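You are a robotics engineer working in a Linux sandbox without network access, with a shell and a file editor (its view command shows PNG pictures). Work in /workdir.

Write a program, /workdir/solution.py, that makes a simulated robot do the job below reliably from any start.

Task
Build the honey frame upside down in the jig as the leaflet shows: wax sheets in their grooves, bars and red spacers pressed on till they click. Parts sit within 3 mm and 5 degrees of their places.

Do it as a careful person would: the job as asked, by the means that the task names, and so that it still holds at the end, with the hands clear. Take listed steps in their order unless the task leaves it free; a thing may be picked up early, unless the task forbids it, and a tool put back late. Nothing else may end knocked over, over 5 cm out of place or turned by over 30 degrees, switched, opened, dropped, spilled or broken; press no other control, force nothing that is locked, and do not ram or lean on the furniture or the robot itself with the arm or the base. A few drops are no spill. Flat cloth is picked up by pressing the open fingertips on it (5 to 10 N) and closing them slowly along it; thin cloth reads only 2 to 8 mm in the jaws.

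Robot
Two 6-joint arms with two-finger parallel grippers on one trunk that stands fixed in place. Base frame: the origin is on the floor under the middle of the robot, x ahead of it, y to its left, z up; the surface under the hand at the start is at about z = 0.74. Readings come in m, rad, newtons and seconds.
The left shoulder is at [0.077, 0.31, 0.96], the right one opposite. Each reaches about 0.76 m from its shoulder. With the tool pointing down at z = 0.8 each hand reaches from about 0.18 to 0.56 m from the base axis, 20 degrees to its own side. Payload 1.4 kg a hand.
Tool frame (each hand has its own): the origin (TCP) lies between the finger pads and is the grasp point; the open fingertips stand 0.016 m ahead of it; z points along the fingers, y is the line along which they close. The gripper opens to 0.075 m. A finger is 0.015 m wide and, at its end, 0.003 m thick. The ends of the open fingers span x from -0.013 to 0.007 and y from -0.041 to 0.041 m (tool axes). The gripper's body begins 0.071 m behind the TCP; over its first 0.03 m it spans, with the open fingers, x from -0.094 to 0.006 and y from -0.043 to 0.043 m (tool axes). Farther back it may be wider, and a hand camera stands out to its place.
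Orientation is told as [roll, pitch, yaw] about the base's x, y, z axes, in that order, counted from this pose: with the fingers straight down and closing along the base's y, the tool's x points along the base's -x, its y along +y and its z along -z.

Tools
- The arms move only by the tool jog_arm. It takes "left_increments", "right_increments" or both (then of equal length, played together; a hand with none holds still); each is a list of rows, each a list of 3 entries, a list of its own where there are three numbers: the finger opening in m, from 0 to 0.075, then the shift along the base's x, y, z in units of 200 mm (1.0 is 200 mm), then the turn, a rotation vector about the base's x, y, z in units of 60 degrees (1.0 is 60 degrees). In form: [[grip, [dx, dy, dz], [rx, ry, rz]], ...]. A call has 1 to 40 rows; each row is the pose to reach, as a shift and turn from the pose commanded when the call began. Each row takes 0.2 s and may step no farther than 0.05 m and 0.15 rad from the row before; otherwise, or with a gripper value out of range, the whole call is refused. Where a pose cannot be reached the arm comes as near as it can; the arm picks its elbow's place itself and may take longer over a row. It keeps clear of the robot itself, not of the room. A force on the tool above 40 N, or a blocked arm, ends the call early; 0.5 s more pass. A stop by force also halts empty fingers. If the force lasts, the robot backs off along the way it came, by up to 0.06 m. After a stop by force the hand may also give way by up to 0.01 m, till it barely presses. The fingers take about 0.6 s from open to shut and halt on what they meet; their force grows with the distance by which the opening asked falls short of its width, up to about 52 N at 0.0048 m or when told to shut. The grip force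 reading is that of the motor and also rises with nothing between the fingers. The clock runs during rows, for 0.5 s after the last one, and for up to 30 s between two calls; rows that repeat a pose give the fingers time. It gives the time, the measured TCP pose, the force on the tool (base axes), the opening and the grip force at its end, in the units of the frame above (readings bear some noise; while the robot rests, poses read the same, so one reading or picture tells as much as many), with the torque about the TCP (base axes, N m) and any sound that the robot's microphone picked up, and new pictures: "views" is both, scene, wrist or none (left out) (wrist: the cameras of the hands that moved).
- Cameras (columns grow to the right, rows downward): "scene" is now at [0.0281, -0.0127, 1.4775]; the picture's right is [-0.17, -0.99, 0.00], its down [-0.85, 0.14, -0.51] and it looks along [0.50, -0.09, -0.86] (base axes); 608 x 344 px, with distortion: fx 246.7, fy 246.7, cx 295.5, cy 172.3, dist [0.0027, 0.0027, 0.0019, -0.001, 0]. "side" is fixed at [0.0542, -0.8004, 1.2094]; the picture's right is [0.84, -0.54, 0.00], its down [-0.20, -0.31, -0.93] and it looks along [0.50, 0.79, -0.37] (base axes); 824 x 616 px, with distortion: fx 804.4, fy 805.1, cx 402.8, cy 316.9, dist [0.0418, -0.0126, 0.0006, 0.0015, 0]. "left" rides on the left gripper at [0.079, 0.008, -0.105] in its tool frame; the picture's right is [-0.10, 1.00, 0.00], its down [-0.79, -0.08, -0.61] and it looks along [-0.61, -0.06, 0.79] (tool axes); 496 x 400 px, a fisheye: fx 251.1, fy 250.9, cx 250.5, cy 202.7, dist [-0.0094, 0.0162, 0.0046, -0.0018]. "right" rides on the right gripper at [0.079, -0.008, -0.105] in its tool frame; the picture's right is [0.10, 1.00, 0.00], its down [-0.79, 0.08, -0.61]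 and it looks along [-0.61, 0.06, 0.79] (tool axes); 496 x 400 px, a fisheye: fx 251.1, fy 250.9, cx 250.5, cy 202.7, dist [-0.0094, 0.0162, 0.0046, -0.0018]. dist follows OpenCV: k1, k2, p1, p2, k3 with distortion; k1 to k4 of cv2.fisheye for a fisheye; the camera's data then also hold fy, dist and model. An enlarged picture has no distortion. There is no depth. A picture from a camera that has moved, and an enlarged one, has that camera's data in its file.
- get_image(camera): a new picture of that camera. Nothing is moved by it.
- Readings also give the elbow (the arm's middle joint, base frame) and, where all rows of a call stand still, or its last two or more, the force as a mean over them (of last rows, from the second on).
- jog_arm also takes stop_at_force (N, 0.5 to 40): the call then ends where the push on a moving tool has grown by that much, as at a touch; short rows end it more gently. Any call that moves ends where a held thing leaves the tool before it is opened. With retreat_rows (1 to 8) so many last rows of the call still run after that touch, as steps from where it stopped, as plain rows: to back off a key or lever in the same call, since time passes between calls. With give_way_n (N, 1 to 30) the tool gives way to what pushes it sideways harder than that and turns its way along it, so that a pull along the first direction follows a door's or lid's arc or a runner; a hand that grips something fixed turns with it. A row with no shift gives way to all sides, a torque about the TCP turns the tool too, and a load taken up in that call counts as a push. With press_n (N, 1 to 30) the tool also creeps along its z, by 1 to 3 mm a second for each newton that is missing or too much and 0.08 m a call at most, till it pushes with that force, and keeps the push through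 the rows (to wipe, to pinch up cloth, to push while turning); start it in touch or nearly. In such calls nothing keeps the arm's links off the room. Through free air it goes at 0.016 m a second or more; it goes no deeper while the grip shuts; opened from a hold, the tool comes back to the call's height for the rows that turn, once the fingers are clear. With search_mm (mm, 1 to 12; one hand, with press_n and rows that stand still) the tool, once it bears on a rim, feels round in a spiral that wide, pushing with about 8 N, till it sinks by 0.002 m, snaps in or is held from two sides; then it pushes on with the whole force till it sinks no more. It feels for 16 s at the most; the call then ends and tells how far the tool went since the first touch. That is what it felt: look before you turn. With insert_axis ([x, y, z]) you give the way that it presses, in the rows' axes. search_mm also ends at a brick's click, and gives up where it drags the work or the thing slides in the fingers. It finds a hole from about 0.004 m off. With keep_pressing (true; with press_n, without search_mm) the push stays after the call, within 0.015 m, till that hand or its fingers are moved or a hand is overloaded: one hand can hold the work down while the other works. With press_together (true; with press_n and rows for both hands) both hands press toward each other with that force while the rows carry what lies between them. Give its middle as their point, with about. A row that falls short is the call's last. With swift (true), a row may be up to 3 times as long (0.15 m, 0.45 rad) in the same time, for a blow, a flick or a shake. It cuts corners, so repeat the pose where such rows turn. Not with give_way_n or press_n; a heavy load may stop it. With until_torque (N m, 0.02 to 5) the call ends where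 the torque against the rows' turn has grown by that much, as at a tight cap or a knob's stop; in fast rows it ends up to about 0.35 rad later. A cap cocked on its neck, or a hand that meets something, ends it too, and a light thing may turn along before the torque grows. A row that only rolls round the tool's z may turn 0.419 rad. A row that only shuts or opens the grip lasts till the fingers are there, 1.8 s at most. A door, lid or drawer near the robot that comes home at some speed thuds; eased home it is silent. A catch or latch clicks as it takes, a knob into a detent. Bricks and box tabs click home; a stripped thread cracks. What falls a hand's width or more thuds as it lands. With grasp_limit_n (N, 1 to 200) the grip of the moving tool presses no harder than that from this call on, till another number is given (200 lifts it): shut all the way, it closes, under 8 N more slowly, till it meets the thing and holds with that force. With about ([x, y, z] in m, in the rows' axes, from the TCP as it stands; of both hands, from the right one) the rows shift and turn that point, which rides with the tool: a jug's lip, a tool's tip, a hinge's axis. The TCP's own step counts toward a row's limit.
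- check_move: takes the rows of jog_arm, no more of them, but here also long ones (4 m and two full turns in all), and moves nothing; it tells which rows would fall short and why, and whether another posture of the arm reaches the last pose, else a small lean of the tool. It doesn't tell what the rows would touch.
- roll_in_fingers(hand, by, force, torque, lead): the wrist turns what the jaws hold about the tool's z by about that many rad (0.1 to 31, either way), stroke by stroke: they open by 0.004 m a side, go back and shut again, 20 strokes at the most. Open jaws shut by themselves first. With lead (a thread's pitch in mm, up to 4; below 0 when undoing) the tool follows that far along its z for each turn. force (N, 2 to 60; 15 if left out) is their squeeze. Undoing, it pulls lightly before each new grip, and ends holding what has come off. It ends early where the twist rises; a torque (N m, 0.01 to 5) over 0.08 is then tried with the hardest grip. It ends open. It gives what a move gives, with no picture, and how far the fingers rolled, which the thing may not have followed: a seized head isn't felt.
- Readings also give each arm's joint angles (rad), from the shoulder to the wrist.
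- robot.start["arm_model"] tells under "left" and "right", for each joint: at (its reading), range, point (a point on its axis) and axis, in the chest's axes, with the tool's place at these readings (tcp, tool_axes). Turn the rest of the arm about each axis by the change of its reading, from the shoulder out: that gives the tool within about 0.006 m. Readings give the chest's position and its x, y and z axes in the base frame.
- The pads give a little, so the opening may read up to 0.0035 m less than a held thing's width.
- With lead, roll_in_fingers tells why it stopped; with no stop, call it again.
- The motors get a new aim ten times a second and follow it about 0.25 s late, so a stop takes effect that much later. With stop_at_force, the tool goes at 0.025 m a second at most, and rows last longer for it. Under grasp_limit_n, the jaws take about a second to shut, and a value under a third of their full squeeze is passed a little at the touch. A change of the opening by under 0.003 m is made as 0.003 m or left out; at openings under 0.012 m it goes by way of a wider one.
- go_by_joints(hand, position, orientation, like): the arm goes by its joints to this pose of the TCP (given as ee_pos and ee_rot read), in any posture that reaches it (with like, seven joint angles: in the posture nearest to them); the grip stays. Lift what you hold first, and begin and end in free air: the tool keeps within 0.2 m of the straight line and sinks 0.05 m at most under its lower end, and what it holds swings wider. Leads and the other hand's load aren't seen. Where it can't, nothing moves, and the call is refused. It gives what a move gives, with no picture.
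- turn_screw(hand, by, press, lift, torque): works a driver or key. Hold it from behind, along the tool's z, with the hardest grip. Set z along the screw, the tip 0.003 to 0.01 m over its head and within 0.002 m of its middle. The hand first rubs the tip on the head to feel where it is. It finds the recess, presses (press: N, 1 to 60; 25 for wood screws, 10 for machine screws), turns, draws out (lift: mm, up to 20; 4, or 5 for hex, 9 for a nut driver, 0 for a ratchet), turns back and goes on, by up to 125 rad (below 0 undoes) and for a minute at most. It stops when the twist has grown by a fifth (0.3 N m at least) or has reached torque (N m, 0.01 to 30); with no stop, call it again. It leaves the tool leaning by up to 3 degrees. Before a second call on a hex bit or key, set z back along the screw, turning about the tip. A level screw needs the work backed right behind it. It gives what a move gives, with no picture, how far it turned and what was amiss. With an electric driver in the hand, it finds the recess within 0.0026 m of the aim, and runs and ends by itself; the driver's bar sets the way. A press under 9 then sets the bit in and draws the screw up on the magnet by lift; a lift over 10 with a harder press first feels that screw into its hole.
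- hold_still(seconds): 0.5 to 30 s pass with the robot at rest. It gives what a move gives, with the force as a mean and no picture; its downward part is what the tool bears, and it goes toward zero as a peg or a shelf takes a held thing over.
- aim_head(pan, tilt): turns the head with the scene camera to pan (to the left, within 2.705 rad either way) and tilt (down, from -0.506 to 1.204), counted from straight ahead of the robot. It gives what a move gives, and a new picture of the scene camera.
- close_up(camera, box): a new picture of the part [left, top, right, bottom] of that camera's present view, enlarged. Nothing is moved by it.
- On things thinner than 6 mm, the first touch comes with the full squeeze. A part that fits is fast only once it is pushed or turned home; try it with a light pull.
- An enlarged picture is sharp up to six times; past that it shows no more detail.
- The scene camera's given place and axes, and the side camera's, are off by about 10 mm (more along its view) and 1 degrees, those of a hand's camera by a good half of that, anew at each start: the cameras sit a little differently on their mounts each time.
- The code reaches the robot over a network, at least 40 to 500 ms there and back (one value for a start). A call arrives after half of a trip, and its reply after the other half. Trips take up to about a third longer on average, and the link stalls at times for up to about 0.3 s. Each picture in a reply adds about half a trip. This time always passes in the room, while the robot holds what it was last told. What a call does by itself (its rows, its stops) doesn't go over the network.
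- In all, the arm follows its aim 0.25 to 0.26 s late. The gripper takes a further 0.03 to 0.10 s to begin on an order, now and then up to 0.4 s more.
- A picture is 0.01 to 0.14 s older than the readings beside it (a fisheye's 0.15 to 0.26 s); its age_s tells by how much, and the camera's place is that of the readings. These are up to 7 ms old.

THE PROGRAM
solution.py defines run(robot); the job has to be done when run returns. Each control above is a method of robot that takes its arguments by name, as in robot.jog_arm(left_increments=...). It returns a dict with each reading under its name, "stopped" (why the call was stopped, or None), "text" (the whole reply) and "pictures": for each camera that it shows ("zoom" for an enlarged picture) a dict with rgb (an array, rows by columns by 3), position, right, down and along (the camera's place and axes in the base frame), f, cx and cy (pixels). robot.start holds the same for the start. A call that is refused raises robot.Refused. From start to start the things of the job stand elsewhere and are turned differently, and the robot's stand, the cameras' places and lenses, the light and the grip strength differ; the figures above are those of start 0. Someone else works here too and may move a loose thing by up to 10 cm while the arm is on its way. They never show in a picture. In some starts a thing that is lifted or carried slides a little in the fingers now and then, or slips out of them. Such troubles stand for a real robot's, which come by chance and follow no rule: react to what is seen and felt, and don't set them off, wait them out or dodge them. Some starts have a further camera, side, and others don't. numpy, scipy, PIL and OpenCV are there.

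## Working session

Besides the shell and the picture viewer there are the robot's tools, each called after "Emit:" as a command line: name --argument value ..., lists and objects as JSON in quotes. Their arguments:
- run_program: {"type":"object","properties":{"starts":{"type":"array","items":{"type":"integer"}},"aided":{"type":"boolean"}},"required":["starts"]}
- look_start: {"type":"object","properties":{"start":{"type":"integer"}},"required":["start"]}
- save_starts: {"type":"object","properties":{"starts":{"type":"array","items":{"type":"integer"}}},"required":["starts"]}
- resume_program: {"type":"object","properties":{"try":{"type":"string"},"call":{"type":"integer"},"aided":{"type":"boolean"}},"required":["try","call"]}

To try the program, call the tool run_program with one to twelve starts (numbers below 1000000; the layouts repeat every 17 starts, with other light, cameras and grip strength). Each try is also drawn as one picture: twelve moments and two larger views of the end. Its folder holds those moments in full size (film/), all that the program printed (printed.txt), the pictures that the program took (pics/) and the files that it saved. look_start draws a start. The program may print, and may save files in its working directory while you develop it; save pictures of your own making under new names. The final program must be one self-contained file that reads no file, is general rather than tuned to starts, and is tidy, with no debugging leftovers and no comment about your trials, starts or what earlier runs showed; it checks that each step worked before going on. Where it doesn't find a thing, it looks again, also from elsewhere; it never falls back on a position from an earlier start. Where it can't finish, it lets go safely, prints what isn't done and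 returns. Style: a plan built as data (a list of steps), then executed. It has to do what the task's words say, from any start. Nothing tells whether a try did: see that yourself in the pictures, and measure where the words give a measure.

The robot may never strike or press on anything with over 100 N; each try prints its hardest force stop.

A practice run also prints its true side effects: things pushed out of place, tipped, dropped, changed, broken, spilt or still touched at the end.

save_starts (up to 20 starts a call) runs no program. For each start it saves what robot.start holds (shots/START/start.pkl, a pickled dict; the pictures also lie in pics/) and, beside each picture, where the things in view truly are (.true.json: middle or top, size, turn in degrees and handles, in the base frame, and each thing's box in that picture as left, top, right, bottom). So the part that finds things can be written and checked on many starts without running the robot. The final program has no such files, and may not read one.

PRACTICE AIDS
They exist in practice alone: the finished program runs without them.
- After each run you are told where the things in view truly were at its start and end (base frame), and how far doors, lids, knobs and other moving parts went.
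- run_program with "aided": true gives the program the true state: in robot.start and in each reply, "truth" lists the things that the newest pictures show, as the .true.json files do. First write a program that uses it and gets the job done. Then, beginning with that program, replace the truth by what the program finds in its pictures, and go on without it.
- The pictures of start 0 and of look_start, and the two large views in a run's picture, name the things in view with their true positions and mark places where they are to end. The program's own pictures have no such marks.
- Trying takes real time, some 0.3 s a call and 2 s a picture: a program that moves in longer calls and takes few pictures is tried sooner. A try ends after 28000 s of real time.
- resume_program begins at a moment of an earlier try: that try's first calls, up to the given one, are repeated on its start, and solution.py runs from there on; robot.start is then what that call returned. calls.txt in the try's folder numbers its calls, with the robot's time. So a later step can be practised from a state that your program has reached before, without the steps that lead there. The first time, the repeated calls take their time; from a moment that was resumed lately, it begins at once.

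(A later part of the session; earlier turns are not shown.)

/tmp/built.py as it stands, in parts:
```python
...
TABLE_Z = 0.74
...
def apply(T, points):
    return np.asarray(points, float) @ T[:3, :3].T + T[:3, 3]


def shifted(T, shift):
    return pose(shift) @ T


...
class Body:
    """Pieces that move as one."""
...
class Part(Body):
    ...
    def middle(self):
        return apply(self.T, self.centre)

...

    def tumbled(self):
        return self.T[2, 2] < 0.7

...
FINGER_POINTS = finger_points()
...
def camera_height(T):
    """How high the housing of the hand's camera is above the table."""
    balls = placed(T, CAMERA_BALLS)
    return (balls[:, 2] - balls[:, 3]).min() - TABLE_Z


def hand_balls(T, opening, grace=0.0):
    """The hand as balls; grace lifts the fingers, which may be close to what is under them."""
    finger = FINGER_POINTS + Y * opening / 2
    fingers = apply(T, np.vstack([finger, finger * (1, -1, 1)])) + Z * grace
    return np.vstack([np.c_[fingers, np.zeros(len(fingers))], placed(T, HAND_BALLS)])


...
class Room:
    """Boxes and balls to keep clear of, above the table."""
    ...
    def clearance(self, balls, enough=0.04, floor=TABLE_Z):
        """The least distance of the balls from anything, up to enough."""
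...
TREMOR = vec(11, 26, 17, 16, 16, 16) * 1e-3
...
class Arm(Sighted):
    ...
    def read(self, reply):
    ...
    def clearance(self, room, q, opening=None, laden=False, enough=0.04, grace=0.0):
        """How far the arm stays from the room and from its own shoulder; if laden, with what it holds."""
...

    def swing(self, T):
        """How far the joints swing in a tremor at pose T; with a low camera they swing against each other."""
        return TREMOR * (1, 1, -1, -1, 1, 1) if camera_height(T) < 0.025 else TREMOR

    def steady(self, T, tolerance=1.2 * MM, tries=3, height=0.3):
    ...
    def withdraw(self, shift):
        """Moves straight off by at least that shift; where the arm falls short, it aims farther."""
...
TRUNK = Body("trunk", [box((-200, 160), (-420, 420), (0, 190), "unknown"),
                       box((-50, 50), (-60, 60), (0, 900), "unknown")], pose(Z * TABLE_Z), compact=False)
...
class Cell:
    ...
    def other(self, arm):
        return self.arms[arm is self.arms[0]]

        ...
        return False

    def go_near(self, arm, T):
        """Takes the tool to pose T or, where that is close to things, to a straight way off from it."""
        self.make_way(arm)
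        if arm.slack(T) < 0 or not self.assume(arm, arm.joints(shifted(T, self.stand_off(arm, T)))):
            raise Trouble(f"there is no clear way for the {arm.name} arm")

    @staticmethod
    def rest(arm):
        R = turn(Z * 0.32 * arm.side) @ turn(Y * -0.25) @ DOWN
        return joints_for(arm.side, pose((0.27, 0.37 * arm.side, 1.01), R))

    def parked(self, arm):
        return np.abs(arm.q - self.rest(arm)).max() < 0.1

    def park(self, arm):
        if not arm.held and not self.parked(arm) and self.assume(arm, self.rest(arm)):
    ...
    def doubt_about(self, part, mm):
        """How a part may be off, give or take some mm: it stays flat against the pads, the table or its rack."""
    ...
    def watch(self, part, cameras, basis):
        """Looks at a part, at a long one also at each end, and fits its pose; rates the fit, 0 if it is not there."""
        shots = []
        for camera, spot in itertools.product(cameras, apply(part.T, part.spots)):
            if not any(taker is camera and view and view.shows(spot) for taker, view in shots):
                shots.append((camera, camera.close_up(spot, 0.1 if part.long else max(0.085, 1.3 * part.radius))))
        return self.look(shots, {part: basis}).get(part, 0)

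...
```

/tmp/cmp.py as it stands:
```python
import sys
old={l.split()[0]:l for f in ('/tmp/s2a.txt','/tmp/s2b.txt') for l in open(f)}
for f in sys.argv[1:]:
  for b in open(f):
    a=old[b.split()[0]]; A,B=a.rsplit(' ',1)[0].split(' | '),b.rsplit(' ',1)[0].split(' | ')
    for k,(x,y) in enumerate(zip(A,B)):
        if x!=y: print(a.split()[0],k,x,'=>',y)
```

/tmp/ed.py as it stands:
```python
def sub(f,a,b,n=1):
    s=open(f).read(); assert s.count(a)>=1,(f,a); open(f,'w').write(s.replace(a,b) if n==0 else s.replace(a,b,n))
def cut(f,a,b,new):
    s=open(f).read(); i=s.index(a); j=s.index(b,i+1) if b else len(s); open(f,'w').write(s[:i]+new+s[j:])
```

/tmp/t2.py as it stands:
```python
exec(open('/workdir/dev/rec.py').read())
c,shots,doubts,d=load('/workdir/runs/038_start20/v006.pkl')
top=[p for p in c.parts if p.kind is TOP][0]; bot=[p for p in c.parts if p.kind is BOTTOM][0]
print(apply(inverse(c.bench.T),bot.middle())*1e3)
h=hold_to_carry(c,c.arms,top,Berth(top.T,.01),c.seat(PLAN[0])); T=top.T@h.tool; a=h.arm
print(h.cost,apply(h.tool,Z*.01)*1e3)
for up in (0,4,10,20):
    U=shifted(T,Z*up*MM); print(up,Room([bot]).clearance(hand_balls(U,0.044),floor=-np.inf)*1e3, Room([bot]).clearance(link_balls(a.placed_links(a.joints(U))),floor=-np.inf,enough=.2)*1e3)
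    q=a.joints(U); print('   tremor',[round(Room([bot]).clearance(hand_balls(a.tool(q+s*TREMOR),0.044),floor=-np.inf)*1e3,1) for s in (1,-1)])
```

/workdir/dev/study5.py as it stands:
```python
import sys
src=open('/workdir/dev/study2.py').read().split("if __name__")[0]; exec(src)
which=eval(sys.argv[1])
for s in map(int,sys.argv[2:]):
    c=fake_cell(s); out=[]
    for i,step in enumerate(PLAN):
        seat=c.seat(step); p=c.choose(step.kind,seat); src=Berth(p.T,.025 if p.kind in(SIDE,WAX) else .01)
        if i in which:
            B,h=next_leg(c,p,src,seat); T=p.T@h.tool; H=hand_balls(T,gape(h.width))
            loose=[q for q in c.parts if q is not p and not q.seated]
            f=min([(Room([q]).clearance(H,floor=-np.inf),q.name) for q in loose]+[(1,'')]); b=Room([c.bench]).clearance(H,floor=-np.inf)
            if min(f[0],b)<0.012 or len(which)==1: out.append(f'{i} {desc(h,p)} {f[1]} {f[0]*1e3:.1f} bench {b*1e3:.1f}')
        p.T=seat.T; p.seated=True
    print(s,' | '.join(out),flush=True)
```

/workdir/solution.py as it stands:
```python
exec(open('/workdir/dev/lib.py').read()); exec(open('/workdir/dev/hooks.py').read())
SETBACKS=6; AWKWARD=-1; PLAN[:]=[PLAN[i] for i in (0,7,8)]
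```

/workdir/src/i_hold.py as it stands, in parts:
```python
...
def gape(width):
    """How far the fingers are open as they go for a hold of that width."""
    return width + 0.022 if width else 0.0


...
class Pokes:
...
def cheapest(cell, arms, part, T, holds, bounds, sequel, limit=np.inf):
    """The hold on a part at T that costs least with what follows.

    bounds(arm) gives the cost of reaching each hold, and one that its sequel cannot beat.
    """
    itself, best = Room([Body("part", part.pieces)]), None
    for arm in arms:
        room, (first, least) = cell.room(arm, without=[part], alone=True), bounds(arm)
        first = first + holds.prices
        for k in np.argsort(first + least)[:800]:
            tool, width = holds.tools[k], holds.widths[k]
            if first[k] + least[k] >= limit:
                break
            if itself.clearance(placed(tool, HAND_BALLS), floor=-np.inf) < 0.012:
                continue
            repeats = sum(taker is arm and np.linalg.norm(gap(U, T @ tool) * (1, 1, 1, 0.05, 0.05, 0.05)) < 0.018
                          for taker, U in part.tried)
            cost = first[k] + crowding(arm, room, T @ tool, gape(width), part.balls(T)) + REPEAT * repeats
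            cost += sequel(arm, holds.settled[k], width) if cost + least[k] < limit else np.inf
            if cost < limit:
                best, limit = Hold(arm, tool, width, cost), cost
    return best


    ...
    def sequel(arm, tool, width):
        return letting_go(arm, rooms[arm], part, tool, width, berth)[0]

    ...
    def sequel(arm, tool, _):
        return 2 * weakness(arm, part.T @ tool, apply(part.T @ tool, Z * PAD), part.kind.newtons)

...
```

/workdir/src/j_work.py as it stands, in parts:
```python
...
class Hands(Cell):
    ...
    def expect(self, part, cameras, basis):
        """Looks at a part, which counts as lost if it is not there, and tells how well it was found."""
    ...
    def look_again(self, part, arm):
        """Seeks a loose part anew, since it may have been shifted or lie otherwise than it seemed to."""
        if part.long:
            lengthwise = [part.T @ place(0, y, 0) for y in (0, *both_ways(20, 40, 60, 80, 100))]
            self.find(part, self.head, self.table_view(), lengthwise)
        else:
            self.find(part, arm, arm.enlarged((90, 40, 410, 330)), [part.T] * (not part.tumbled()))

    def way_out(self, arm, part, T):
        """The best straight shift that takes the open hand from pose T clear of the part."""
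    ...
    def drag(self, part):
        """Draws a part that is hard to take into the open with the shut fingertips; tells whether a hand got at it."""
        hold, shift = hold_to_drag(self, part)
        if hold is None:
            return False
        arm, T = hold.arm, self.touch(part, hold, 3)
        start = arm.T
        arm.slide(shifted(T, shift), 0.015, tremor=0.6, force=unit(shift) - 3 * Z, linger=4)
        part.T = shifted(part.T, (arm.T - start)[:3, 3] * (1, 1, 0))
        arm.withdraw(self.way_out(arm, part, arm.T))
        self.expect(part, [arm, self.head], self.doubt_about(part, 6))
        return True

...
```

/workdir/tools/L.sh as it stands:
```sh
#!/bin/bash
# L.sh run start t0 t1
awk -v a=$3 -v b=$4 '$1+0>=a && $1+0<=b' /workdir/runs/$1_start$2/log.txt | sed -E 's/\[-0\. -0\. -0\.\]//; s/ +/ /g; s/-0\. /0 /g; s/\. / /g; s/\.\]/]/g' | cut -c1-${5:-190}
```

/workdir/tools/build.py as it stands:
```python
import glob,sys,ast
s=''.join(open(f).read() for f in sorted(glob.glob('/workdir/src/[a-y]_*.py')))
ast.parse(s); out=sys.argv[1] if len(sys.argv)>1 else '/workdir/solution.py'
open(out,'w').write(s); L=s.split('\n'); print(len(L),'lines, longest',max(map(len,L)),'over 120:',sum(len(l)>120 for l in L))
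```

```bash
cd /workdir/src && cp -r /workdir/src /tmp/src_bak_2230 && cat > /tmp/e3.py <<'EOF'
exec(open('/tmp/ed.py').read())
sub('e_room.py','''    """The hand as balls; grace lifts the fingers, which may be close to what is under them."""
    finger = FINGER_POINTS + Y * opening / 2
    fingers = apply(T, np.vstack([finger, finger * (1, -1, 1)])) + Z * grace
''','''    """The hand as balls; grace leaves out that much of the fingertips, which may be close to what is under them."""
    finger = FINGER_POINTS + Y * opening / 2
    fingers = apply(T, np.vstack([finger, finger * (1, -1, 1)]))
    fingers[:, 2] = np.maximum(fingers[:, 2], fingers[:, 2].min() + grace)
''')
sub('i_hold.py','''    itself, best = Room([Body("part", part.pieces)]), None
''','''    itself, best = Room([Body("part", part.pieces)]), None
    loose = Room([TRUNK] + [other for other in cell.parts if other is not part and not other.seated])
''')
sub('i_hold.py','''            cost += sequel(arm''','''            cost += 40 * (0.014 - loose.clearance(hand_balls(T @ tool, gape(width)), 0.014, floor=-np.inf))
            cost += sequel(arm''')
sub('j_work.py','''        part.T = shifted(part.T, (arm.T - start)[:3, 3] * (1, 1, 0))
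        arm.withdraw(self.way_out(arm, part, arm.T))
        self.expect(part, [arm, self.head], self.doubt_about(part, 6))
''','''        part.T = shifted(part.T, (arm.T - start)[:3, 3] * (0.8, 0.8, 0))    # it slips a little under the fingertips
        arm.withdraw(self.way_out(arm, part, arm.T))
        if not self.watch(part, [arm, self.head], self.doubt_about(part, 6)):
            self.look_again(part, arm)
''')
EOF
python3 /tmp/e3.py && cd /workdir && python3 tools/build.py /tmp/built.py && (timeout 560 python3 dev/study2.py "range(9)" 0 1 2 3 4 5 6 7 8 > /tmp/s4a.txt 2>&1 &  timeout 560 python3 dev/study2.py "range(9)" 9 10 11 12 13 14 15 16 > /tmp/s4b.txt 2>&1; wait); sed -i 's#/tmp/s2a.txt#/tmp/s3a.txt#; s#/tmp/s2b.txt#/tmp/s3b.txt#' /tmp/cmp.py; wc -l /tmp/s4?.txt; python3 /tmp/cmp.py /tmp/s4a.txt /tmp/s4b.txt
```

```text
2247 lines, longest 120 over 120: 0
   9 /tmp/s4a.txt
   8 /tmp/s4b.txt
  17 total
0 0 0 -0.03 r0.8@[25,13]w22t33k15s0.62 => 0 -0.03 r0.8@[25,13]w22t38k15s0.66
0 2 l0.5@[0,80]w9t25s0.19 => l0.5@[0,80]w22t30s0.21
0 6 r0.8@[-60,4]w10t32k11s0.48 => r0.8@[-60,8]w10t32k11s0.47
0 8 l0.2@[0,10]w20t25>(-90,-60,30)r0.3@[0,12]w37t35s0.48 => l0.2@[0,10]w20t25>(-90,-60,30)r0.5@[0,12]w37t25s0.50
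1 2 l1.3@[0,80]w9t45s0.30 => l1.3@[0,100]w9t45s0.28
1 7 l0.8@[0,12]w37t30s0.30 => l0.8@[0,12]w37t25s0.28
1 8 l0.0@[0,10]w20t25>(-90,0,30)r0.3@[0,12]w37t35s0.42 => l0.0@[0,10]w20t25>(-90,0,30)r0.4@[0,12]w37t25s0.46
2 2 l0.3@[0,100]w9t25s0.29 => l0.3@[0,115]w9t25s0.27
2 6 l0.9@[60,4]w10t32k11s0.46 => l0.9@[60,8]w10t32k11s0.46
2 7 l0.3@[0,12]w37t35s0.49 => l0.5@[0,12]w37t25s0.51
2 8 l0.0@[0,9]w37t10>(-90,-60,30)r0.3@[0,12]w37t35s0.50 => l0.0@[0,9]w37t10>(-90,-60,30)r0.5@[0,12]w37t25s0.44
3 2 l0.5@[0,80]w9t25s0.19 => l0.5@[0,80]w22t30s0.21
3 6 r0.8@[-60,4]w10t32k11s0.48 => r0.8@[-60,8]w10t32k11s0.47
3 8 l3.3@[0,13]w37t50>(-90,-120,0)r0.3@[0,12]w37t35s0.48 => l3.3@[0,13]w37t50>(-90,-120,0)r0.5@[0,12]w37t25s0.50
4 0 4 -0.03 r0.4@[-25,10]w22t35s0.44 => 4 -0.03 r0.7@[-50,12]w22t31k6s0.34
4 2 l0.5@[0,80]w9t25s0.19 => l0.5@[0,80]w22t30s0.21
4 6 r0.8@[-60,8]w10t32k11s0.47 => r0.8@[-110,4]w10t40k6s0.49
4 7 l0.9@[0,12]w37t30s0.02 => l1.0@[0,12]w37t25s0.00
4 8 r0.9@[0,12]w37t30s0.46 => r1.0@[0,12]w37t25s0.48
5 1 l1.3@[0,80]w9t50s0.28 => l1.3@[0,60]w22t50s0.29
5 6 l0.8@[40,4]w10t36k11s0.52 => l0.8@[40,8]w10t36k11s0.52
5 7 l0.5@[0,12]w37t35s0.43 => l0.7@[0,12]w37t25s0.47
5 8 l0.0@[0,12]w37t15>(-90,-120,30)r0.7@[0,12]w37t30s0.33 => l0.0@[0,12]w37t15>(-90,-120,30)r0.7@[0,12]w37t25s0.30
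6 2 l0.5@[0,80]w9t25s0.19 => l0.5@[0,80]w22t30s0.21
6 7 l0.9@[0,12]w37t30s0.02 => l1.1@[0,12]w37t25s0.00
6 8 l0.0@[0,10]w37t20>(-90,-60,30)r0.3@[0,12]w37t35s0.48 => l0.0@[0,10]w37t20>(-90,-60,30)r0.5@[0,12]w37t25s0.50
7 2 l0.3@[0,100]w9t25s0.29 => l0.3@[0,115]w9t25s0.27
7 7 l0.0@[0,9]w20t10>(-90,-60,120)l0.3@[0,12]w37t35s0.49 => l1.5@[0,12]w37t50s0.41
7 8 l0.0@[0,12]w37t15>(-90,60,60)r0.3@[0,12]w37t35s0.50 => l0.0@[0,12]w37t10>(-90,0,30)r0.5@[0,12]w37t25s0.44
8 2 l0.3@[0,100]w9t25s0.29 => l0.3@[0,115]w9t25s0.27
8 7 l0.3@[0,12]w37t35s0.49 => l0.5@[0,12]w37t25s0.51
8 8 l0.4@[0,12]w37t45>(-90,-240,0)r0.4@[0,12]w37t30s0.47 => l0.4@[0,12]w37t45>(-90,-240,0)r0.5@[0,12]w37t25s0.44
9 2 l0.5@[0,80]w9t25s0.19 => l0.5@[0,80]w22t30s0.21
9 7 l0.7@[0,12]w37t30s0.44 => l0.8@[0,12]w37t25s0.41
9 8 l0.6@[0,12]w37t40>(-90,-180,0)r0.4@[0,12]w37t30s0.49 => l0.6@[0,12]w37t40>(-90,-180,0)r0.5@[0,12]w37t25s0.50
10 2 l1.3@[0,80]w9t45s0.30 => l1.3@[0,100]w9t45s0.28
10 6 r0.4@[-20,10]w10t30s0.31 => r0.4@[-40,10]w10t30s0.33
10 7 l1.2@[0,12]w37t25s0.07 => l1.5@[0,12]w37t25s-0.14
10 8 l0.2@[0,10]w37t35>(-90,-120,0)r0.3@[0,12]w37t35s0.42 => l0.2@[0,10]w37t35>(-90,-120,0)r0.4@[0,12]w37t25s0.46
11 0 11 -0.13 r0.1@[-25,9]w22t20s0.37 => 11 -0.13 r0.3@[-25,10]w22t30s0.50
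11 6 r0.6@[-20,8]w10t27k11s0.50 => r0.7@[-40,8]w10t12k11s0.29
11 7 l1.4@[0,12]w37t35s0.18 => l1.6@[0,12]w37t40s0.19
11 8 l0.0@[0,10]w20t35>(-90,60,0)r0.4@[0,12]w37t30s0.43 => l0.0@[0,10]w20t35>(-90,60,0)r0.4@[0,12]w37t25s0.45
12 2 l0.5@[0,80]w9t25s0.19 => l0.5@[0,80]w22t30s0.21
12 6 r0.8@[-60,4]w10t32k11s0.48 => r0.8@[-60,8]w10t32k11s0.47
12 7 l0.4@[0,12]w37t30s0.44 => l0.5@[0,12]w37t25s0.41
12 8 l0.0@[0,12]w37t25>(-90,-120,30)r0.3@[0,12]w37t35s0.48 => l0.0@[0,12]w37t25>(-90,-120,30)r0.5@[0,12]w37t25s0.50
13 2 l0.5@[0,80]w9t25s0.19 => l0.5@[0,80]w22t30s0.21
13 6 r0.8@[-60,4]w10t32k11s0.48 => r0.8@[-60,8]w10t32k11s0.47
13 7 l0.4@[0,12]w37t30s0.44 => l0.5@[0,12]w37t25s0.41
13 8 l0.0@[0,9]w37t15>(-90,-60,60)r0.3@[0,12]w37t35s0.48 => l0.0@[0,9]w37t15>(-90,-60,60)r0.5@[0,12]w37t25s0.50
14 2 l1.3@[0,80]w9t45s0.30 => l1.3@[0,100]w9t45s0.28
14 6 r0.4@[-20,10]w10t30s0.31 => r0.4@[-40,10]w10t25s0.30
14 7 l1.6@[0,12]w37t25s0.07 => l0.0@[0,9]w20t10>(-90,0,120)l0.8@[0,12]w37t25s0.28
14 8 l0.0@[0,9]w37t10>(-90,0,30)r0.3@[0,12]w37t35s0.42 => l0.0@[0,9]w37t10>(-90,0,30)r0.4@[0,12]w37t25s0.46
15 1 l1.3@[0,80]w9t50s0.28 => l1.3@[0,60]w22t50s0.29
15 6 l0.7@[40,4]w10t36k11s0.52 => l0.7@[40,8]w10t36k11s0.52
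15 7 l0.3@[0,12]w37t35s0.43 => l0.4@[0,12]w37t25s0.47
15 8 l0.2@[0,10]w37t35>(-90,-300,30)r0.7@[0,12]w37t30s0.33 => l0.2@[0,10]w37t35>(-90,-300,30)r0.7@[0,12]w37t25s0.30
16 2 l0.5@[0,80]w9t25s0.19 => l0.5@[0,80]w22t30s0.21
16 6 r1.2@[-154,12]w10t36k11s0.54 => l1.3@[135,12]w10t38k15s0.57
16 7 l0.7@[0,12]w37t30s0.41 => l0.8@[0,12]w37t25s0.42
16 8 l0.0@[0,10]w37t25>(-90,-120,30)r0.3@[0,12]w37t35s0.48 => l0.1@[0,12]w37t25>(-90,-120,30)r0.5@[0,12]w37t25s0.50
```

```bash
cd /workdir/src && cp /tmp/src_bak_2230/e_room.py . && cat > /tmp/e4.py <<'EOF'
exec(open('/tmp/ed.py').read())
sub('i_hold.py','''    loose = Room([TRUNK] + [other for other in cell.parts if other is not part and not other.seated])
''','''    loose = Room([TRUNK] + [other for other in cell.parts if other is not part and other.lies_loose()])
''')
sub('b_shapes.py','''    def tumbled(self):''','''    def lies_loose(self):
        """Whether it lies about, so that a touch may flick it away."""
        return not self.seated and self.middle()[2] < TABLE_Z + 0.03

    def tumbled(self):''')
EOF
python3 /tmp/e4.py && cd /workdir && python3 tools/build.py /tmp/built.py && (timeout 560 python3 dev/study2.py "range(9)" 0 1 2 3 4 5 6 7 8 > /tmp/s4a.txt 2>&1 &  timeout 560 python3 dev/study2.py "range(9)" 9 10 11 12 13 14 15 16 > /tmp/s4b.txt 2>&1; wait); wc -l /tmp/s4?.txt; python3 /tmp/cmp.py /tmp/s4a.txt /tmp/s4b.txt; python3 /tmp/t2.py; python3 dev/study5.py "[0]" 3 11 16
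```

```text
2250 lines, longest 120 over 120: 0
   9 /tmp/s4a.txt
   8 /tmp/s4b.txt
  17 total
0 0 0 -0.03 r0.8@[25,13]w22t33k15s0.62 => 0 -0.03 r0.8@[25,13]w22t38k15s0.66
10 7 l1.2@[0,12]w37t25s0.07 => l1.3@[0,12]w37t25s0.07
11 0 11 -0.13 r0.1@[-25,9]w22t20s0.37 => 11 -0.13 r0.3@[-25,8]w22t10s0.30
[141.79   2.11  14.8 ]
0.18772578680890906 [  0.02 -25.    10.11]
0 14.549751218027058 118.1564785338233
   tremor [np.float64(16.7), np.float64(3.7)]
4 16.176786195473884 122.00223092641491
   tremor [np.float64(19.0), np.float64(7.1)]
10 17.391640709451178 127.78422114186277
   tremor [np.float64(21.9), np.float64(12.8)]
20 19.638665134618478 137.4526731065081
   tremor [np.float64(27.0), np.float64(22.7)]
3 0 r0.2@[-25,11]w22t40 bottom bar 13.5 bench 28.6
11 0 r0.3@[-25,8]w22t10 bottom bar 8.5 bench 23.5
16 0 r0.1@[-25,11]w22t40 bottom bar 35.5 bench 19.5
```

```bash
cd /workdir && ls -d runs/035*; cat runs/035_start77/solution.py
```

```text
runs/035_start75
runs/035_start76
runs/035_start77
runs/035_start78
runs/035_start79
runs/035_start80
runs/035_start81
runs/035_start82
runs/035_start83
runs/035_start84
runs/035_start85
runs/035_start86
exec(open('/workdir/dev/lib.py').read()); exec(open('/workdir/dev/hooks.py').read()); exec(open('/workdir/dev/drops.py').read())
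SETBACKS=9; SEED=0
T1=([0],[(TOP,70,110)]); T2=([0],[(TOP,155,180)]); S1=([0,2],[(SIDE,60,120)]); R1=([0,7],[(RED,70,120)]); R2=([0,8],[(RED,140,180)])
CASES={7:T2,8:T2,9:T1,10:T2,11:T2,12:S1,13:S1,14:S1,15:R1,16:R2,0:R2,1:R1}
```

```bash
cd /workdir && cat > solution.py <<'EOF'
exec(open('/workdir/dev/lib.py').read()); exec(open('/workdir/dev/hooks.py').read()); exec(open('/workdir/dev/drops.py').read())
SETBACKS=10; SEED=0
T1=([0],[(TOP,70,110)]); T2=([0],[(TOP,70,110),(TOP,150,180)]); S1=([0,2],[(SIDE,60,120)]); B1=([0,1,2,3,6],[(BOTTOM,0,120)])
CASES={7:T2,8:T2,9:T1,10:T2,11:T2,12:S1,13:S1,14:S1,15:S1,16:T1}
EOF
```

```text
(no output)
```

Emit:
run_program --starts '[75,76,77,78,79,80,81,82,83,84]' --aided true

```text
start 75: the program ran to its end; ended at 257 s after 153 calls; force stops 0; side effects: none; picture: runs/039_start75/film.png
truly, at the start (base frame, m): grooved top bar middle [0.672, 0.002, 0.748], turned 92.0 degrees; wax foundation sheet middle [0.451, -0.335, 0.804], turned -90.0 degrees; wax foundation sheet middle [0.509, -0.335, 0.804], turned -90.0 degrees; side bar middle [0.54, 0.405, 0.816], turned -90.0 degrees; side bar middle [0.54, 0.355, 0.816], turned -90.0 degrees; side bar middle [0.54, 0.305, 0.816], turned -90.0 degrees; thin bottom bar middle [0.551, -0.081, 0.745], turned -88.0 degrees; frame spacer middle [0.471, 0.344, 0.747], turned -128.0 degrees; frame spacer middle [0.503, 0.484, 0.747], turned -76.0 degrees
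truly, at the end (base frame, m): grooved top bar middle [0.465, 0.02, 0.768], turned 90.0 degrees; wax foundation sheet middle [0.451, -0.335, 0.804], turned -90.0 degrees; wax foundation sheet middle [0.509, -0.335, 0.804], turned -90.0 degrees; side bar middle [0.54, 0.405, 0.816], turned -90.0 degrees; side bar middle [0.54, 0.355, 0.816], turned -90.0 degrees; side bar middle [0.54, 0.305, 0.816], turned -90.0 degrees; thin bottom bar middle [0.551, -0.081, 0.745], turned -88.0 degrees; frame spacer middle [0.471, 0.344, 0.747], turned -128.0 degrees; frame spacer middle [0.503, 0.484, 0.747], turned -76.0 degrees
141 setback: dropped on purpose

start 76: the program ran to its end; ended at 220 s after 131 calls; force stops 0; side effects: none; picture: runs/039_start76/film.png
truly, at the start (base frame, m): grooved top bar middle [0.376, -0.073, 0.748], turned -91.0 degrees; wax foundation sheet middle [0.451, -0.335, 0.804], turned -90.0 degrees; wax foundation sheet middle [0.509, -0.335, 0.804], turned -90.0 degrees; side bar middle [0.54, 0.405, 0.816], turned -90.0 degrees; side bar middle [0.54, 0.355, 0.816], turned -90.0 degrees; side bar middle [0.54, 0.305, 0.816], turned -90.0 degrees; thin bottom bar middle [0.566, 0.007, 0.745], turned -97.0 degrees; frame spacer middle [0.693, 0.334, 0.747], turned -156.0 degrees; frame spacer middle [0.404, 0.313, 0.747], turned 56.0 degrees
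truly, at the end (base frame, m): grooved top bar middle [0.465, 0.02, 0.768], turned 90.0 degrees; wax foundation sheet middle [0.451, -0.335, 0.804], turned -90.0 degrees; wax foundation sheet middle [0.509, -0.335, 0.804], turned -90.0 degrees; side bar middle [0.54, 0.405, 0.816], turned -90.0 degrees; side bar middle [0.54, 0.355, 0.816], turned -90.0 degrees; side bar middle [0.54, 0.305, 0.816], turned -90.0 degrees; thin bottom bar middle [0.561, 0.007, 0.745], turned -97.0 degrees; frame spacer middle [0.693, 0.334, 0.747], turned -156.0 degrees; frame spacer middle [0.404, 0.313, 0.747], turned 56.0 degrees
111 setback: dropped on purpose

start 77: the program ran to its end; ended at 234 s after 135 calls; force stops 0; side effects: none; picture: runs/039_start77/film.png
truly, at the start (base frame, m): grooved top bar middle [0.325, 0.024, 0.748], turned 97.0 degrees; wax foundation sheet middle [0.451, -0.385, 0.804], turned -90.0 degrees; wax foundation sheet middle [0.509, -0.385, 0.804], turned -90.0 degrees; side bar middle [0.54, 0.355, 0.816], turned -90.0 degrees; side bar middle [0.54, 0.305, 0.816], turned -90.0 degrees; side bar middle [0.54, 0.255, 0.816], turned -90.0 degrees; thin bottom bar middle [0.585, -0.047, 0.752], turned -72.0 degrees; frame spacer middle [0.709, 0.253, 0.747], turned -9.0 degrees; frame spacer middle [0.59, 0.174, 0.747], turned -118.0 degrees
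truly, at the end (base frame, m): grooved top bar middle [0.465, -0.03, 0.768], turned 90.0 degrees; wax foundation sheet middle [0.451, -0.385, 0.804], turned -90.0 degrees; wax foundation sheet middle [0.509, -0.385, 0.804], turned -90.0 degrees; side bar middle [0.54, 0.355, 0.816], turned -90.0 degrees; side bar middle [0.54, 0.305, 0.816], turned -90.0 degrees; side bar middle [0.54, 0.255, 0.816], turned -90.0 degrees; thin bottom bar middle [0.585, -0.047, 0.752], turned -72.0 degrees; frame spacer middle [0.709, 0.253, 0.747], turned -9.0 degrees; frame spacer middle [0.592, 0.174, 0.747], turned -118.0 degrees
122 setback: dropped on purpose

start 78: the program ran to its end; ended at 246 s after 133 calls; force stops 0; side effects: none; picture: runs/039_start78/film.png
truly, at the start (base frame, m): grooved top bar middle [0.343, -0.098, 0.748], turned 94.0 degrees; wax foundation sheet middle [0.451, -0.435, 0.804], turned -90.0 degrees; wax foundation sheet middle [0.509, -0.435, 0.804], turned -90.0 degrees; side bar middle [0.54, 0.305, 0.816], turned -90.0 degrees; side bar middle [0.54, 0.255, 0.816], turned -90.0 degrees; side bar middle [0.54, 0.205, 0.816], turned -90.0 degrees; thin bottom bar middle [0.555, -0.092, 0.745], turned -86.0 degrees; frame spacer middle [0.581, 0.114, 0.747], turned 82.0 degrees; frame spacer middle [0.637, 0.159, 0.747], turned -156.0 degrees
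truly, at the end (base frame, m): grooved top bar middle [0.465, -0.08, 0.768], turned -90.0 degrees; wax foundation sheet middle [0.451, -0.435, 0.804], turned -90.0 degrees; wax foundation sheet middle [0.509, -0.435, 0.804], turned -90.0 degrees; side bar middle [0.54, 0.305, 0.816], turned -90.0 degrees; side bar middle [0.54, 0.255, 0.816], turned -90.0 degrees; side bar middle [0.54, 0.205, 0.816], turned -90.0 degrees; thin bottom bar middle [0.555, -0.092, 0.745], turned -86.0 degrees; frame spacer middle [0.581, 0.114, 0.747], turned 82.0 degrees; frame spacer middle [0.637, 0.159, 0.747], turned -156.0 degrees
119 setback: dropped on purpose

start 79: the program ran to its end; ended at 307 s after 142 calls; force stops 0; side effects: none; picture: runs/039_start79/film.png
truly, at the start (base frame, m): grooved top bar middle [0.564, -0.143, 0.748], turned -91.0 degrees; wax foundation sheet middle [0.451, -0.485, 0.804], turned -90.0 degrees; wax foundation sheet middle [0.509, -0.485, 0.804], turned -90.0 degrees; side bar middle [0.54, 0.255, 0.816], turned -90.0 degrees; side bar middle [0.54, 0.205, 0.816], turned -90.0 degrees; side bar middle [0.54, 0.155, 0.816], turned -90.0 degrees; thin bottom bar middle [0.605, -0.13, 0.755], turned -90.0 degrees; frame spacer middle [0.372, 0.227, 0.747], turned -88.0 degrees; frame spacer middle [0.619, 0.088, 0.747], turned -113.0 degrees
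truly, at the end (base frame, m): grooved top bar middle [0.465, -0.13, 0.768], turned 90.0 degrees; wax foundation sheet middle [0.451, -0.485, 0.804], turned -90.0 degrees; wax foundation sheet middle [0.509, -0.485, 0.804], turned -90.0 degrees; side bar middle [0.54, 0.255, 0.816], turned -90.0 degrees; side bar middle [0.54, 0.205, 0.816], turned -90.0 degrees; side bar middle [0.54, 0.155, 0.816], turned -90.0 degrees; thin bottom bar middle [0.604, -0.13, 0.755], turned -89.0 degrees; frame spacer middle [0.372, 0.227, 0.747], turned -88.0 degrees; frame spacer middle [0.619, 0.088, 0.747], turned -113.0 degrees
152 setback: dropped on purpose

start 80: the program ran to its end; ended at 352 s after 184 calls; force stops 0; side effects: none; picture: runs/039_start80/film.png
truly, at the start (base frame, m): grooved top bar middle [0.554, -0.047, 0.748], turned -92.0 degrees; wax foundation sheet middle [0.451, -0.385, 0.804], turned -90.0 degrees; wax foundation sheet middle [0.509, -0.385, 0.804], turned -90.0 degrees; side bar middle [0.54, 0.355, 0.816], turned -90.0 degrees; side bar middle [0.54, 0.305, 0.816], turned -90.0 degrees; side bar middle [0.54, 0.255, 0.816], turned -90.0 degrees; thin bottom bar middle [0.605, -0.028, 0.755], turned -90.0 degrees; frame spacer middle [0.604, 0.353, 0.747], turned 30.0 degrees; frame spacer middle [0.394, -0.042, 0.747], turned 34.0 degrees
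truly, at the end (base frame, m): grooved top bar middle [0.465, -0.03, 0.768], turned -90.0 degrees; wax foundation sheet middle [0.451, -0.385, 0.804], turned -90.0 degrees; wax foundation sheet middle [0.509, -0.385, 0.804], turned -90.0 degrees; side bar middle [0.54, 0.355, 0.816], turned -90.0 degrees; side bar middle [0.54, 0.305, 0.816], turned -90.0 degrees; side bar middle [0.465, -0.03, 0.83], turned -90.0 degrees; thin bottom bar middle [0.605, -0.028, 0.755], turned -90.0 degrees; frame spacer middle [0.604, 0.353, 0.747], turned 30.0 degrees; frame spacer middle [0.394, -0.042, 0.747], turned 34.0 degrees
195 setback: dropped on purpose

start 81: the program ran to its end; ended at 569 s after 276 calls; force stops 0; side effects: none; picture: runs/039_start81/film.png
truly, at the start (base frame, m): grooved top bar middle [0.548, -0.041, 0.748], turned -88.0 degrees; wax foundation sheet middle [0.451, -0.385, 0.804], turned -90.0 degrees; wax foundation sheet middle [0.509, -0.385, 0.804], turned -90.0 degrees; side bar middle [0.54, 0.355, 0.816], turned -90.0 degrees; side bar middle [0.54, 0.305, 0.816], turned -90.0 degrees; side bar middle [0.54, 0.255, 0.816], turned -90.0 degrees; thin bottom bar middle [0.605, -0.03, 0.755], turned -90.0 degrees; frame spacer middle [0.361, 0.201, 0.747], turned 65.0 degrees; frame spacer middle [0.47, 0.308, 0.747], turned 29.0 degrees
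truly, at the end (base frame, m): grooved top bar middle [0.465, -0.03, 0.768], turned -90.0 degrees; wax foundation sheet middle [0.451, -0.385, 0.804], turned -90.0 degrees; wax foundation sheet middle [0.509, -0.385, 0.804], turned -90.0 degrees; side bar middle [0.54, 0.355, 0.816], turned -90.0 degrees; side bar middle [0.54, 0.305, 0.816], turned -90.0 degrees; side bar middle [0.465, -0.03, 0.83], turned 90.0 degrees; thin bottom bar middle [0.605, -0.03, 0.755], turned -90.0 degrees; frame spacer middle [0.361, 0.201, 0.747], turned 65.0 degrees; frame spacer middle [0.47, 0.308, 0.747], turned 29.0 degrees
221 setback: dropped on purpose

start 82: the program ran to its end; ended at 407 s after 231 calls; force stops 0; side effects: none; picture: runs/039_start82/film.png
truly, at the start (base frame, m): grooved top bar middle [0.332, -0.112, 0.748], turned 66.0 degrees; wax foundation sheet middle [0.451, -0.435, 0.804], turned -90.0 degrees; wax foundation sheet middle [0.509, -0.435, 0.804], turned -90.0 degrees; side bar middle [0.54, 0.305, 0.816], turned -90.0 degrees; side bar middle [0.54, 0.255, 0.816], turned -90.0 degrees; side bar middle [0.54, 0.205, 0.816], turned -90.0 degrees; thin bottom bar middle [0.547, -0.061, 0.745], turned -97.0 degrees; frame spacer middle [0.413, 0.204, 0.747], turned 144.0 degrees; frame spacer middle [0.392, 0.319, 0.747], turned -160.0 degrees
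truly, at the end (base frame, m): grooved top bar middle [0.465, -0.08, 0.768], turned 90.0 degrees; wax foundation sheet middle [0.451, -0.435, 0.804], turned -90.0 degrees; wax foundation sheet middle [0.509, -0.435, 0.804], turned -90.0 degrees; side bar middle [0.54, 0.305, 0.816], turned -90.0 degrees; side bar middle [0.54, 0.255, 0.816], turned -90.0 degrees; side bar middle [0.465, -0.08, 0.83], turned 89.0 degrees; thin bottom bar middle [0.547, -0.061, 0.745], turned -97.0 degrees; frame spacer middle [0.413, 0.204, 0.747], turned 144.0 degrees; frame spacer middle [0.392, 0.319, 0.747], turned -160.0 degrees
193 setback: dropped on purpose

start 83: the program ran to its end; ended at 568 s after 278 calls; force stops 1, the hardest at 40 N; side effects: none; picture: runs/039_start83/film.png
truly, at the start (base frame, m): grooved top bar middle [0.542, 0.034, 0.748], turned -87.0 degrees; wax foundation sheet middle [0.451, -0.285, 0.804], turned -90.0 degrees; wax foundation sheet middle [0.509, -0.285, 0.804], turned -90.0 degrees; side bar middle [0.54, 0.455, 0.816], turned -90.0 degrees; side bar middle [0.54, 0.405, 0.816], turned -90.0 degrees; side bar middle [0.54, 0.355, 0.816], turned -90.0 degrees; thin bottom bar middle [0.605, 0.07, 0.755], turned -90.0 degrees; frame spacer middle [0.656, 0.322, 0.747], turned -36.0 degrees; frame spacer middle [0.322, 0.105, 0.747], turned -118.0 degrees
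truly, at the end (base frame, m): grooved top bar middle [0.465, 0.07, 0.768], turned -90.0 degrees; wax foundation sheet middle [0.451, -0.285, 0.804], turned -90.0 degrees; wax foundation sheet middle [0.509, -0.285, 0.804], turned -90.0 degrees; side bar middle [0.54, 0.455, 0.816], turned -90.0 degrees; side bar middle [0.54, 0.405, 0.816], turned -90.0 degrees; side bar middle [0.465, 0.07, 0.83], turned 89.0 degrees; thin bottom bar middle [0.605, 0.07, 0.755], turned -90.0 degrees; frame spacer middle [0.656, 0.322, 0.747], turned -36.0 degrees; frame spacer middle [0.322, 0.105, 0.747], turned -118.0 degrees
226 setback: dropped on purpose
256 setback: the side bar is not seen where it should be
408 setback: the left arm was stopped: stopped in row 3 (left hand): the force on the tool passed its limit at 40 N (the re

start 84: the program ran to its end; ended at 907 s after 515 calls; force stops 0; side effects: none; picture: runs/039_start84/film.png
truly, at the start (base frame, m): grooved top bar middle [0.561, -0.062, 0.748], turned -89.0 degrees; wax foundation sheet middle [0.451, -0.385, 0.804], turned -90.0 degrees; wax foundation sheet middle [0.509, -0.385, 0.804], turned -90.0 degrees; side bar middle [0.54, 0.355, 0.816], turned -90.0 degrees; side bar middle [0.54, 0.305, 0.816], turned -90.0 degrees; side bar middle [0.54, 0.255, 0.816], turned -90.0 degrees; thin bottom bar middle [0.63, -0.017, 0.745], turned -90.0 degrees; frame spacer middle [0.608, 0.282, 0.747], turned -35.0 degrees; frame spacer middle [0.341, 0.076, 0.747], turned 111.0 degrees
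truly, at the end (base frame, m): grooved top bar middle [0.465, -0.03, 0.768], turned 90.0 degrees; wax foundation sheet middle [0.451, -0.385, 0.804], turned -90.0 degrees; wax foundation sheet middle [0.509, -0.385, 0.804], turned -90.0 degrees; side bar middle [0.54, 0.355, 0.816], turned -90.0 degrees; side bar middle [0.54, 0.305, 0.816], turned -90.0 degrees; side bar middle [0.54, 0.255, 0.816], turned -90.0 degrees; thin bottom bar middle [0.63, -0.017, 0.745], turned -90.0 degrees; frame spacer middle [0.608, 0.282, 0.747], turned -35.0 degrees; frame spacer middle [0.341, 0.076, 0.747], turned 111.0 degrees
123 setback: dropped on purpose
177 setback: the right arm cannot go straight there
250 setback: the top bar cannot be brought there as it is held
302 setback: the right arm was stopped: stopped in row 1 (left hand): the held thing left the tool; the commanded pose is n
407 setback: the left arm has met something
416 setback: the left arm has met something
559 setback: the top bar is not seen where it should be
617 setback: the top bar has been moved
656 setback: the top bar is not seen where it should be
```

```bash
cd /workdir; tools/L.sh 039 83 256 430 170 | grep -E '###|==|PRINT|>>|travel|slide l|steady l' | cut -c1-150 | tail -32; echo; tools/L.sh 039 84 300 420 170 | grep -E '###|==|PRINT|>>|travel|slide l|steady l|find' | cut -c1-170 | tail -32
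```

```text
 292.3 travel l 1 [0.15 0.45 0.71 -0.76 -0.31 0.62] [3 5 0 5 1 -1] w44.3 F[0.5 0.7 2.1]
 296.7 slide l [-3.6 -0.4 -0.9 -0.1 0.7 -0.1] miss3.6 w44.3 F[1.2 -0.2 1.4]
 301.5 steady l [-1.2 -0.3 -0.2 0 0.1 -0.1] miss1.3 w44.3 F[-0.8 -0.6 -0.7] sag [1 0 -2 1 0 -0] 5s
 303.7 slide l [-1.7 -0.3 -0.8 -0.1 0.6 0 ] miss1.8 w44.3 F[-1.1 -0.4 1.8]
 307.5 steady l [0.5 0.2 0 0 0.1 0.1] miss0.6 w44.3 F[0.2 -0.1 -1.2] sag [0 -2 0 -1 0 -1] 4s
 310.5 slide l [1.2 1.1 0.2 0.4 -0.1 0.1] miss1.7 w37.4 F[1 1.7 5.7]
 313.1 slide l [0.5 2.1 0.1 0.7 0 -0.3] miss2.2 w30.2 F[2 0.5 4.2]
 314.9 == grasp done TRUE [-251 176 5] yaw -64.0 tilt 90 est [-249.8 175.4 4.4]
 323.0 slide l [0.5 0 1.2 0 -0.5 -0.1] miss0.9 w21.2 F[-1.1 -0.7 -0.9]
 323.0 == lift done purchase 3.4 TRUE [-250 177 156] yaw -160.0 tilt 91 est [-250.5 176.5 157.5]
 328.1 slide l [-0.7 0.2 -0.3 0 -0.7 -0.1] miss0.6 w21.2 F[-2.9 -1 -2.2]
 338.4 travel l 2 [-0.09 0.67 0.33 -0.71 0.3 -0.92] [1 7 4 -2 -5 4] w21.2 F[-1.4 0.6 0.3]
 346.2 travel r 1 [0.77 0.7 0.37 -2.05 0.58 -1.17] [-2 3 10 3 0 -1] w20.2 F[-1 -2.5 1.7]
 351.6 steady l [-0.5 0.4 0.8 -0.1 0 -0.1] miss0.7 w21.2 F[-0.6 0 -0.3] sag [0 2 -2 -1 0 1] 5s
 360.8 steady l [0 -0.4 -1 -0.1 0.1 0 ] miss0.5 w21.2 F[-1.4 -0.3 0.1] sag [0 -2 -3 2 1 -0] 9s
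 365.5 == put done purchase 4.4 TRUE [-131 302 5] yaw 22.0 tilt 90 est [-132.3 301.8 6.1]
 369.9 slide l [1.8 -0.2 1.6 0.1 -0.3 -0.1] miss1.8 w35.3 F[1.3 0.4 -1.7]
 369.9 == let_go done TRUE [-131 302 4] yaw -60.0 tilt 90 est [-132.3 301.8 6.1]
 369.9 ##### side bar SEAT [0 0 20 0 0 0] l0.33@[0,-4,80] w22 t25 k0 t0.2
 379.2 travel r 1 [-0.32 -0.25 0.34 -0.34 0 0 ] [0 -8 -8 -4 0 2] w20.2 F[2.3 0 1.3]
 382.5 slide l [1 0.4 3.7 -0.1 -0.3 -0.1] miss1.6 w44.3 F[-0.8 0.8 -1.1]
 393.0 travel l 2 [0.69 0.46 0.7 -1.04 -0.48 1.39] [1 5 -1 4 5 -3] w44.3 F[0.2 -0.7 0.5]
 399.0 steady l [-0.5 -0.2 -0.9 0 0.2 0 ] miss0.6 w44.3 F[0.6 0.4 0.7] sag [0 -3 -2 1 0 0] 6s
 402.2 slide l [-0.7 0.1 0.7 -0.5 0.2 0.1] miss0.7 w44.3 F[0 0.4 1.1]
 406.0 steady l [0.4 1.1 0.9 0.3 0 0.2] miss1.2 w44.3 F[-0.8 0.1 0.2] sag [0 0 -3 1 -2 -1] 4s
 407.2 >> stopped in row 3 (left hand): the force on the tool passed its limit at 40 N (the readings are from after the stop); the commanded pose is n
 408.3 PRINT setback: the left arm was stopped: stopped in row 3 (left hand): the force on the tool passed its limit at 40 N (the readings are from af
 414.0 slide l [0.1 0.6 2.3 0.3 -0.1 0 ] miss0.9 w51.1 F[-1.7 -2.9 0.5]
 414.0 == let_go done 
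 417.9 slide l [0.2 0.7 1.3 0.2 -0.1 0.2] miss0.9 w51.1 F[0.5 -1 0.2]
 423.4 travel l 1 [0.32 -0.25 0.34 -0.34 0 0 ] [-2 -10 9 -7 2 8] w51.1 F[0.3 1.1 -2.4]
 424.5 ##### side bar SEAT [0 0 20 0 0 0] l0.33@[0,-4,60] w22 t30 k0 t0.2

 301.3 >> stopped in row 1 (left hand): the held thing left the tool; the commanded pose is now the measured one
 302.1 PRINT setback: the right arm was stopped: stopped in row 1 (left hand): the held thing left the tool; the commanded pose is now the measured one
 313.5 travel l 2 [0.32 -0.25 0.34 -0.34 0 0 ] [-3 -13 13 -4 -2 -1] w15.6 F[1.9 -0.7 0 ]
 319.9 travel r 1 [-0.32 -0.25 0.34 -0.34 0 0 ] [0 -8 8 -11 4 -4] w35.5 F[-0.5 0.6 -0.7]
 320.7 find top bar scene v019 False False | 0.33/-16@[219,-45,11]u-0 0.31/-7@[310,175,28]u-1 0.30/-8@[317,177,21]u-1 0.31/-8@[316,176,22]u-1 0.30/-6@[316,178,22]u-1 t1
 326.6 travel l 1 [0.17 0.23 0.59 -0.89 -0.8 -0.13] [32 14 3 34 128 75] w19.9 F[-1.3 5.5 0.1]
 326.6 find top bar left v021 False False | 0.33/3@[-196,145,41]u1 t3
 334.0 travel l 1 [0.32 -0.25 0.34 -0.34 0 0 ] [-1 -8 7 -44 -25 26] w15.4 F[-2.3 -0.4 -5.3]
 338.1 travel r 1 [0.14 -0.02 0.53 -0.74 0.34 0.38] [-2 9 -1 2 -4 0] w35.5 F[-0.3 0.2 0.7]
 338.1 find top bar right v023 False False | t2
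 344.1 travel r 1 [-0.32 -0.25 0.34 -0.34 0 0 ] [-2 -3 -4 -4 4 5] w35.5 F[0 0.5 -2.1]
 351.0 travel l 2 [-0.4 0.6 -0.29 -0.81 0 -0.11] [2 5 -1 5 -2 5] w15.4 F[0.5 -0.2 1.2]
 351.0 find top bar left v025 False False | t2
 360.1 travel l 2 [0.32 -0.25 0.34 -0.34 0 0 ] [-2 -2 -4 -43 3 -6] w15.4 F[3.7 0.8 1 ]
 366.0 travel r 2 [-0.05 0.43 0.31 -1.32 0.51 -0.07] [-1 3 7 5 7 3] w35.5 F[-3.6 0 0.5]
 366.0 find top bar right v027 False False | 0.38/-4@[271,239,12]u-1 t1
 373.0 travel r 2 [-0.32 -0.25 0.34 -0.34 0 0 ] [-6 -4 5 0 5 3] w35.5 F[-0.5 0.5 -2.1]
 376.7 travel l 1 [0.6 -0.09 0.63 -0.73 -0.44 -0.03] [0 16 -10 13 10 -7] w15.4 F[2.4 0.5 1.4]
 376.7 find top bar left v029 False False | 0.31/-11@[290,-275,36]u1 t2
 382.2 travel l 1 [0.32 -0.25 0.34 -0.34 0 0 ] [9 -5 5 -37 -32 19] w15.4 F[0.9 0.3 -4.4]
 386.5 travel r 1 [0.21 0.04 0.5 -0.65 -0.42 -0.13] [-2 2 2 1 3 4] w35.5 F[0.3 -0.8 1.6]
 386.5 find top bar right v031 False False | 0.37/1@[301,235,11]u0 t2
 392.4 travel r 1 [-0.32 -0.25 0.34 -0.34 0 0 ] [0 -3 -5 2 1 2] w35.5 F[0.7 0.8 -1.2]
 398.4 travel l 1 [0.43 0.38 0.32 -1.18 -0.7 -1.29] [-5 1 3 16 17 11] w15.4 F[-3.1 -3.1 0.9]
 398.4 find top bar left v033 False False | 0.43/5@[51,412,78]u0 t3
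 407.2 >> the left upper arm leant on something, up to 4 N
 407.2 PRINT setback: the left arm has met something
 409.6 find top bar scene v034 False False | 0.33/-16@[219,-44,11]u-0 0.34/-5@[318,178,15]u1 0.30/-3@[320,179,18]u-1 t1
 416.0 >> the left upper arm leant on something, up to 4 N
 416.0 PRINT setback: the left arm has met something
```

```bash
cd /workdir/src && cat > /tmp/e5.py <<'EOF'
exec(open('/tmp/ed.py').read())
sub('f_arm.py','''        """How far the joints swing in a tremor at pose T; with a low camera they swing against each other."""
        return TREMOR * (1, 1, -1, -1, 1, 1) if camera_height(T) < 0.025 else TREMOR
''','''        """How far the joints swing in a tremor at pose T; just above the table they make up for each other."""
        return TREMOR * (1, 1, -1, -1, 1, 1) if min(T[2, 3] - TABLE_Z, camera_height(T)) < 0.026 else TREMOR
''')
sub('f_arm.py','''    def swing(self, T):''','''    @staticmethod
    def swing(T):''')
EOF
python3 /tmp/e5.py && cd /workdir && python3 tools/build.py /tmp/built.py && cat > solution.py <<'EOF'
exec(open('/workdir/dev/lib.py').read()); exec(open('/workdir/dev/hooks.py').read())
SETBACKS=14
EOF
```

```text
2251 lines, longest 120 over 120: 0
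```

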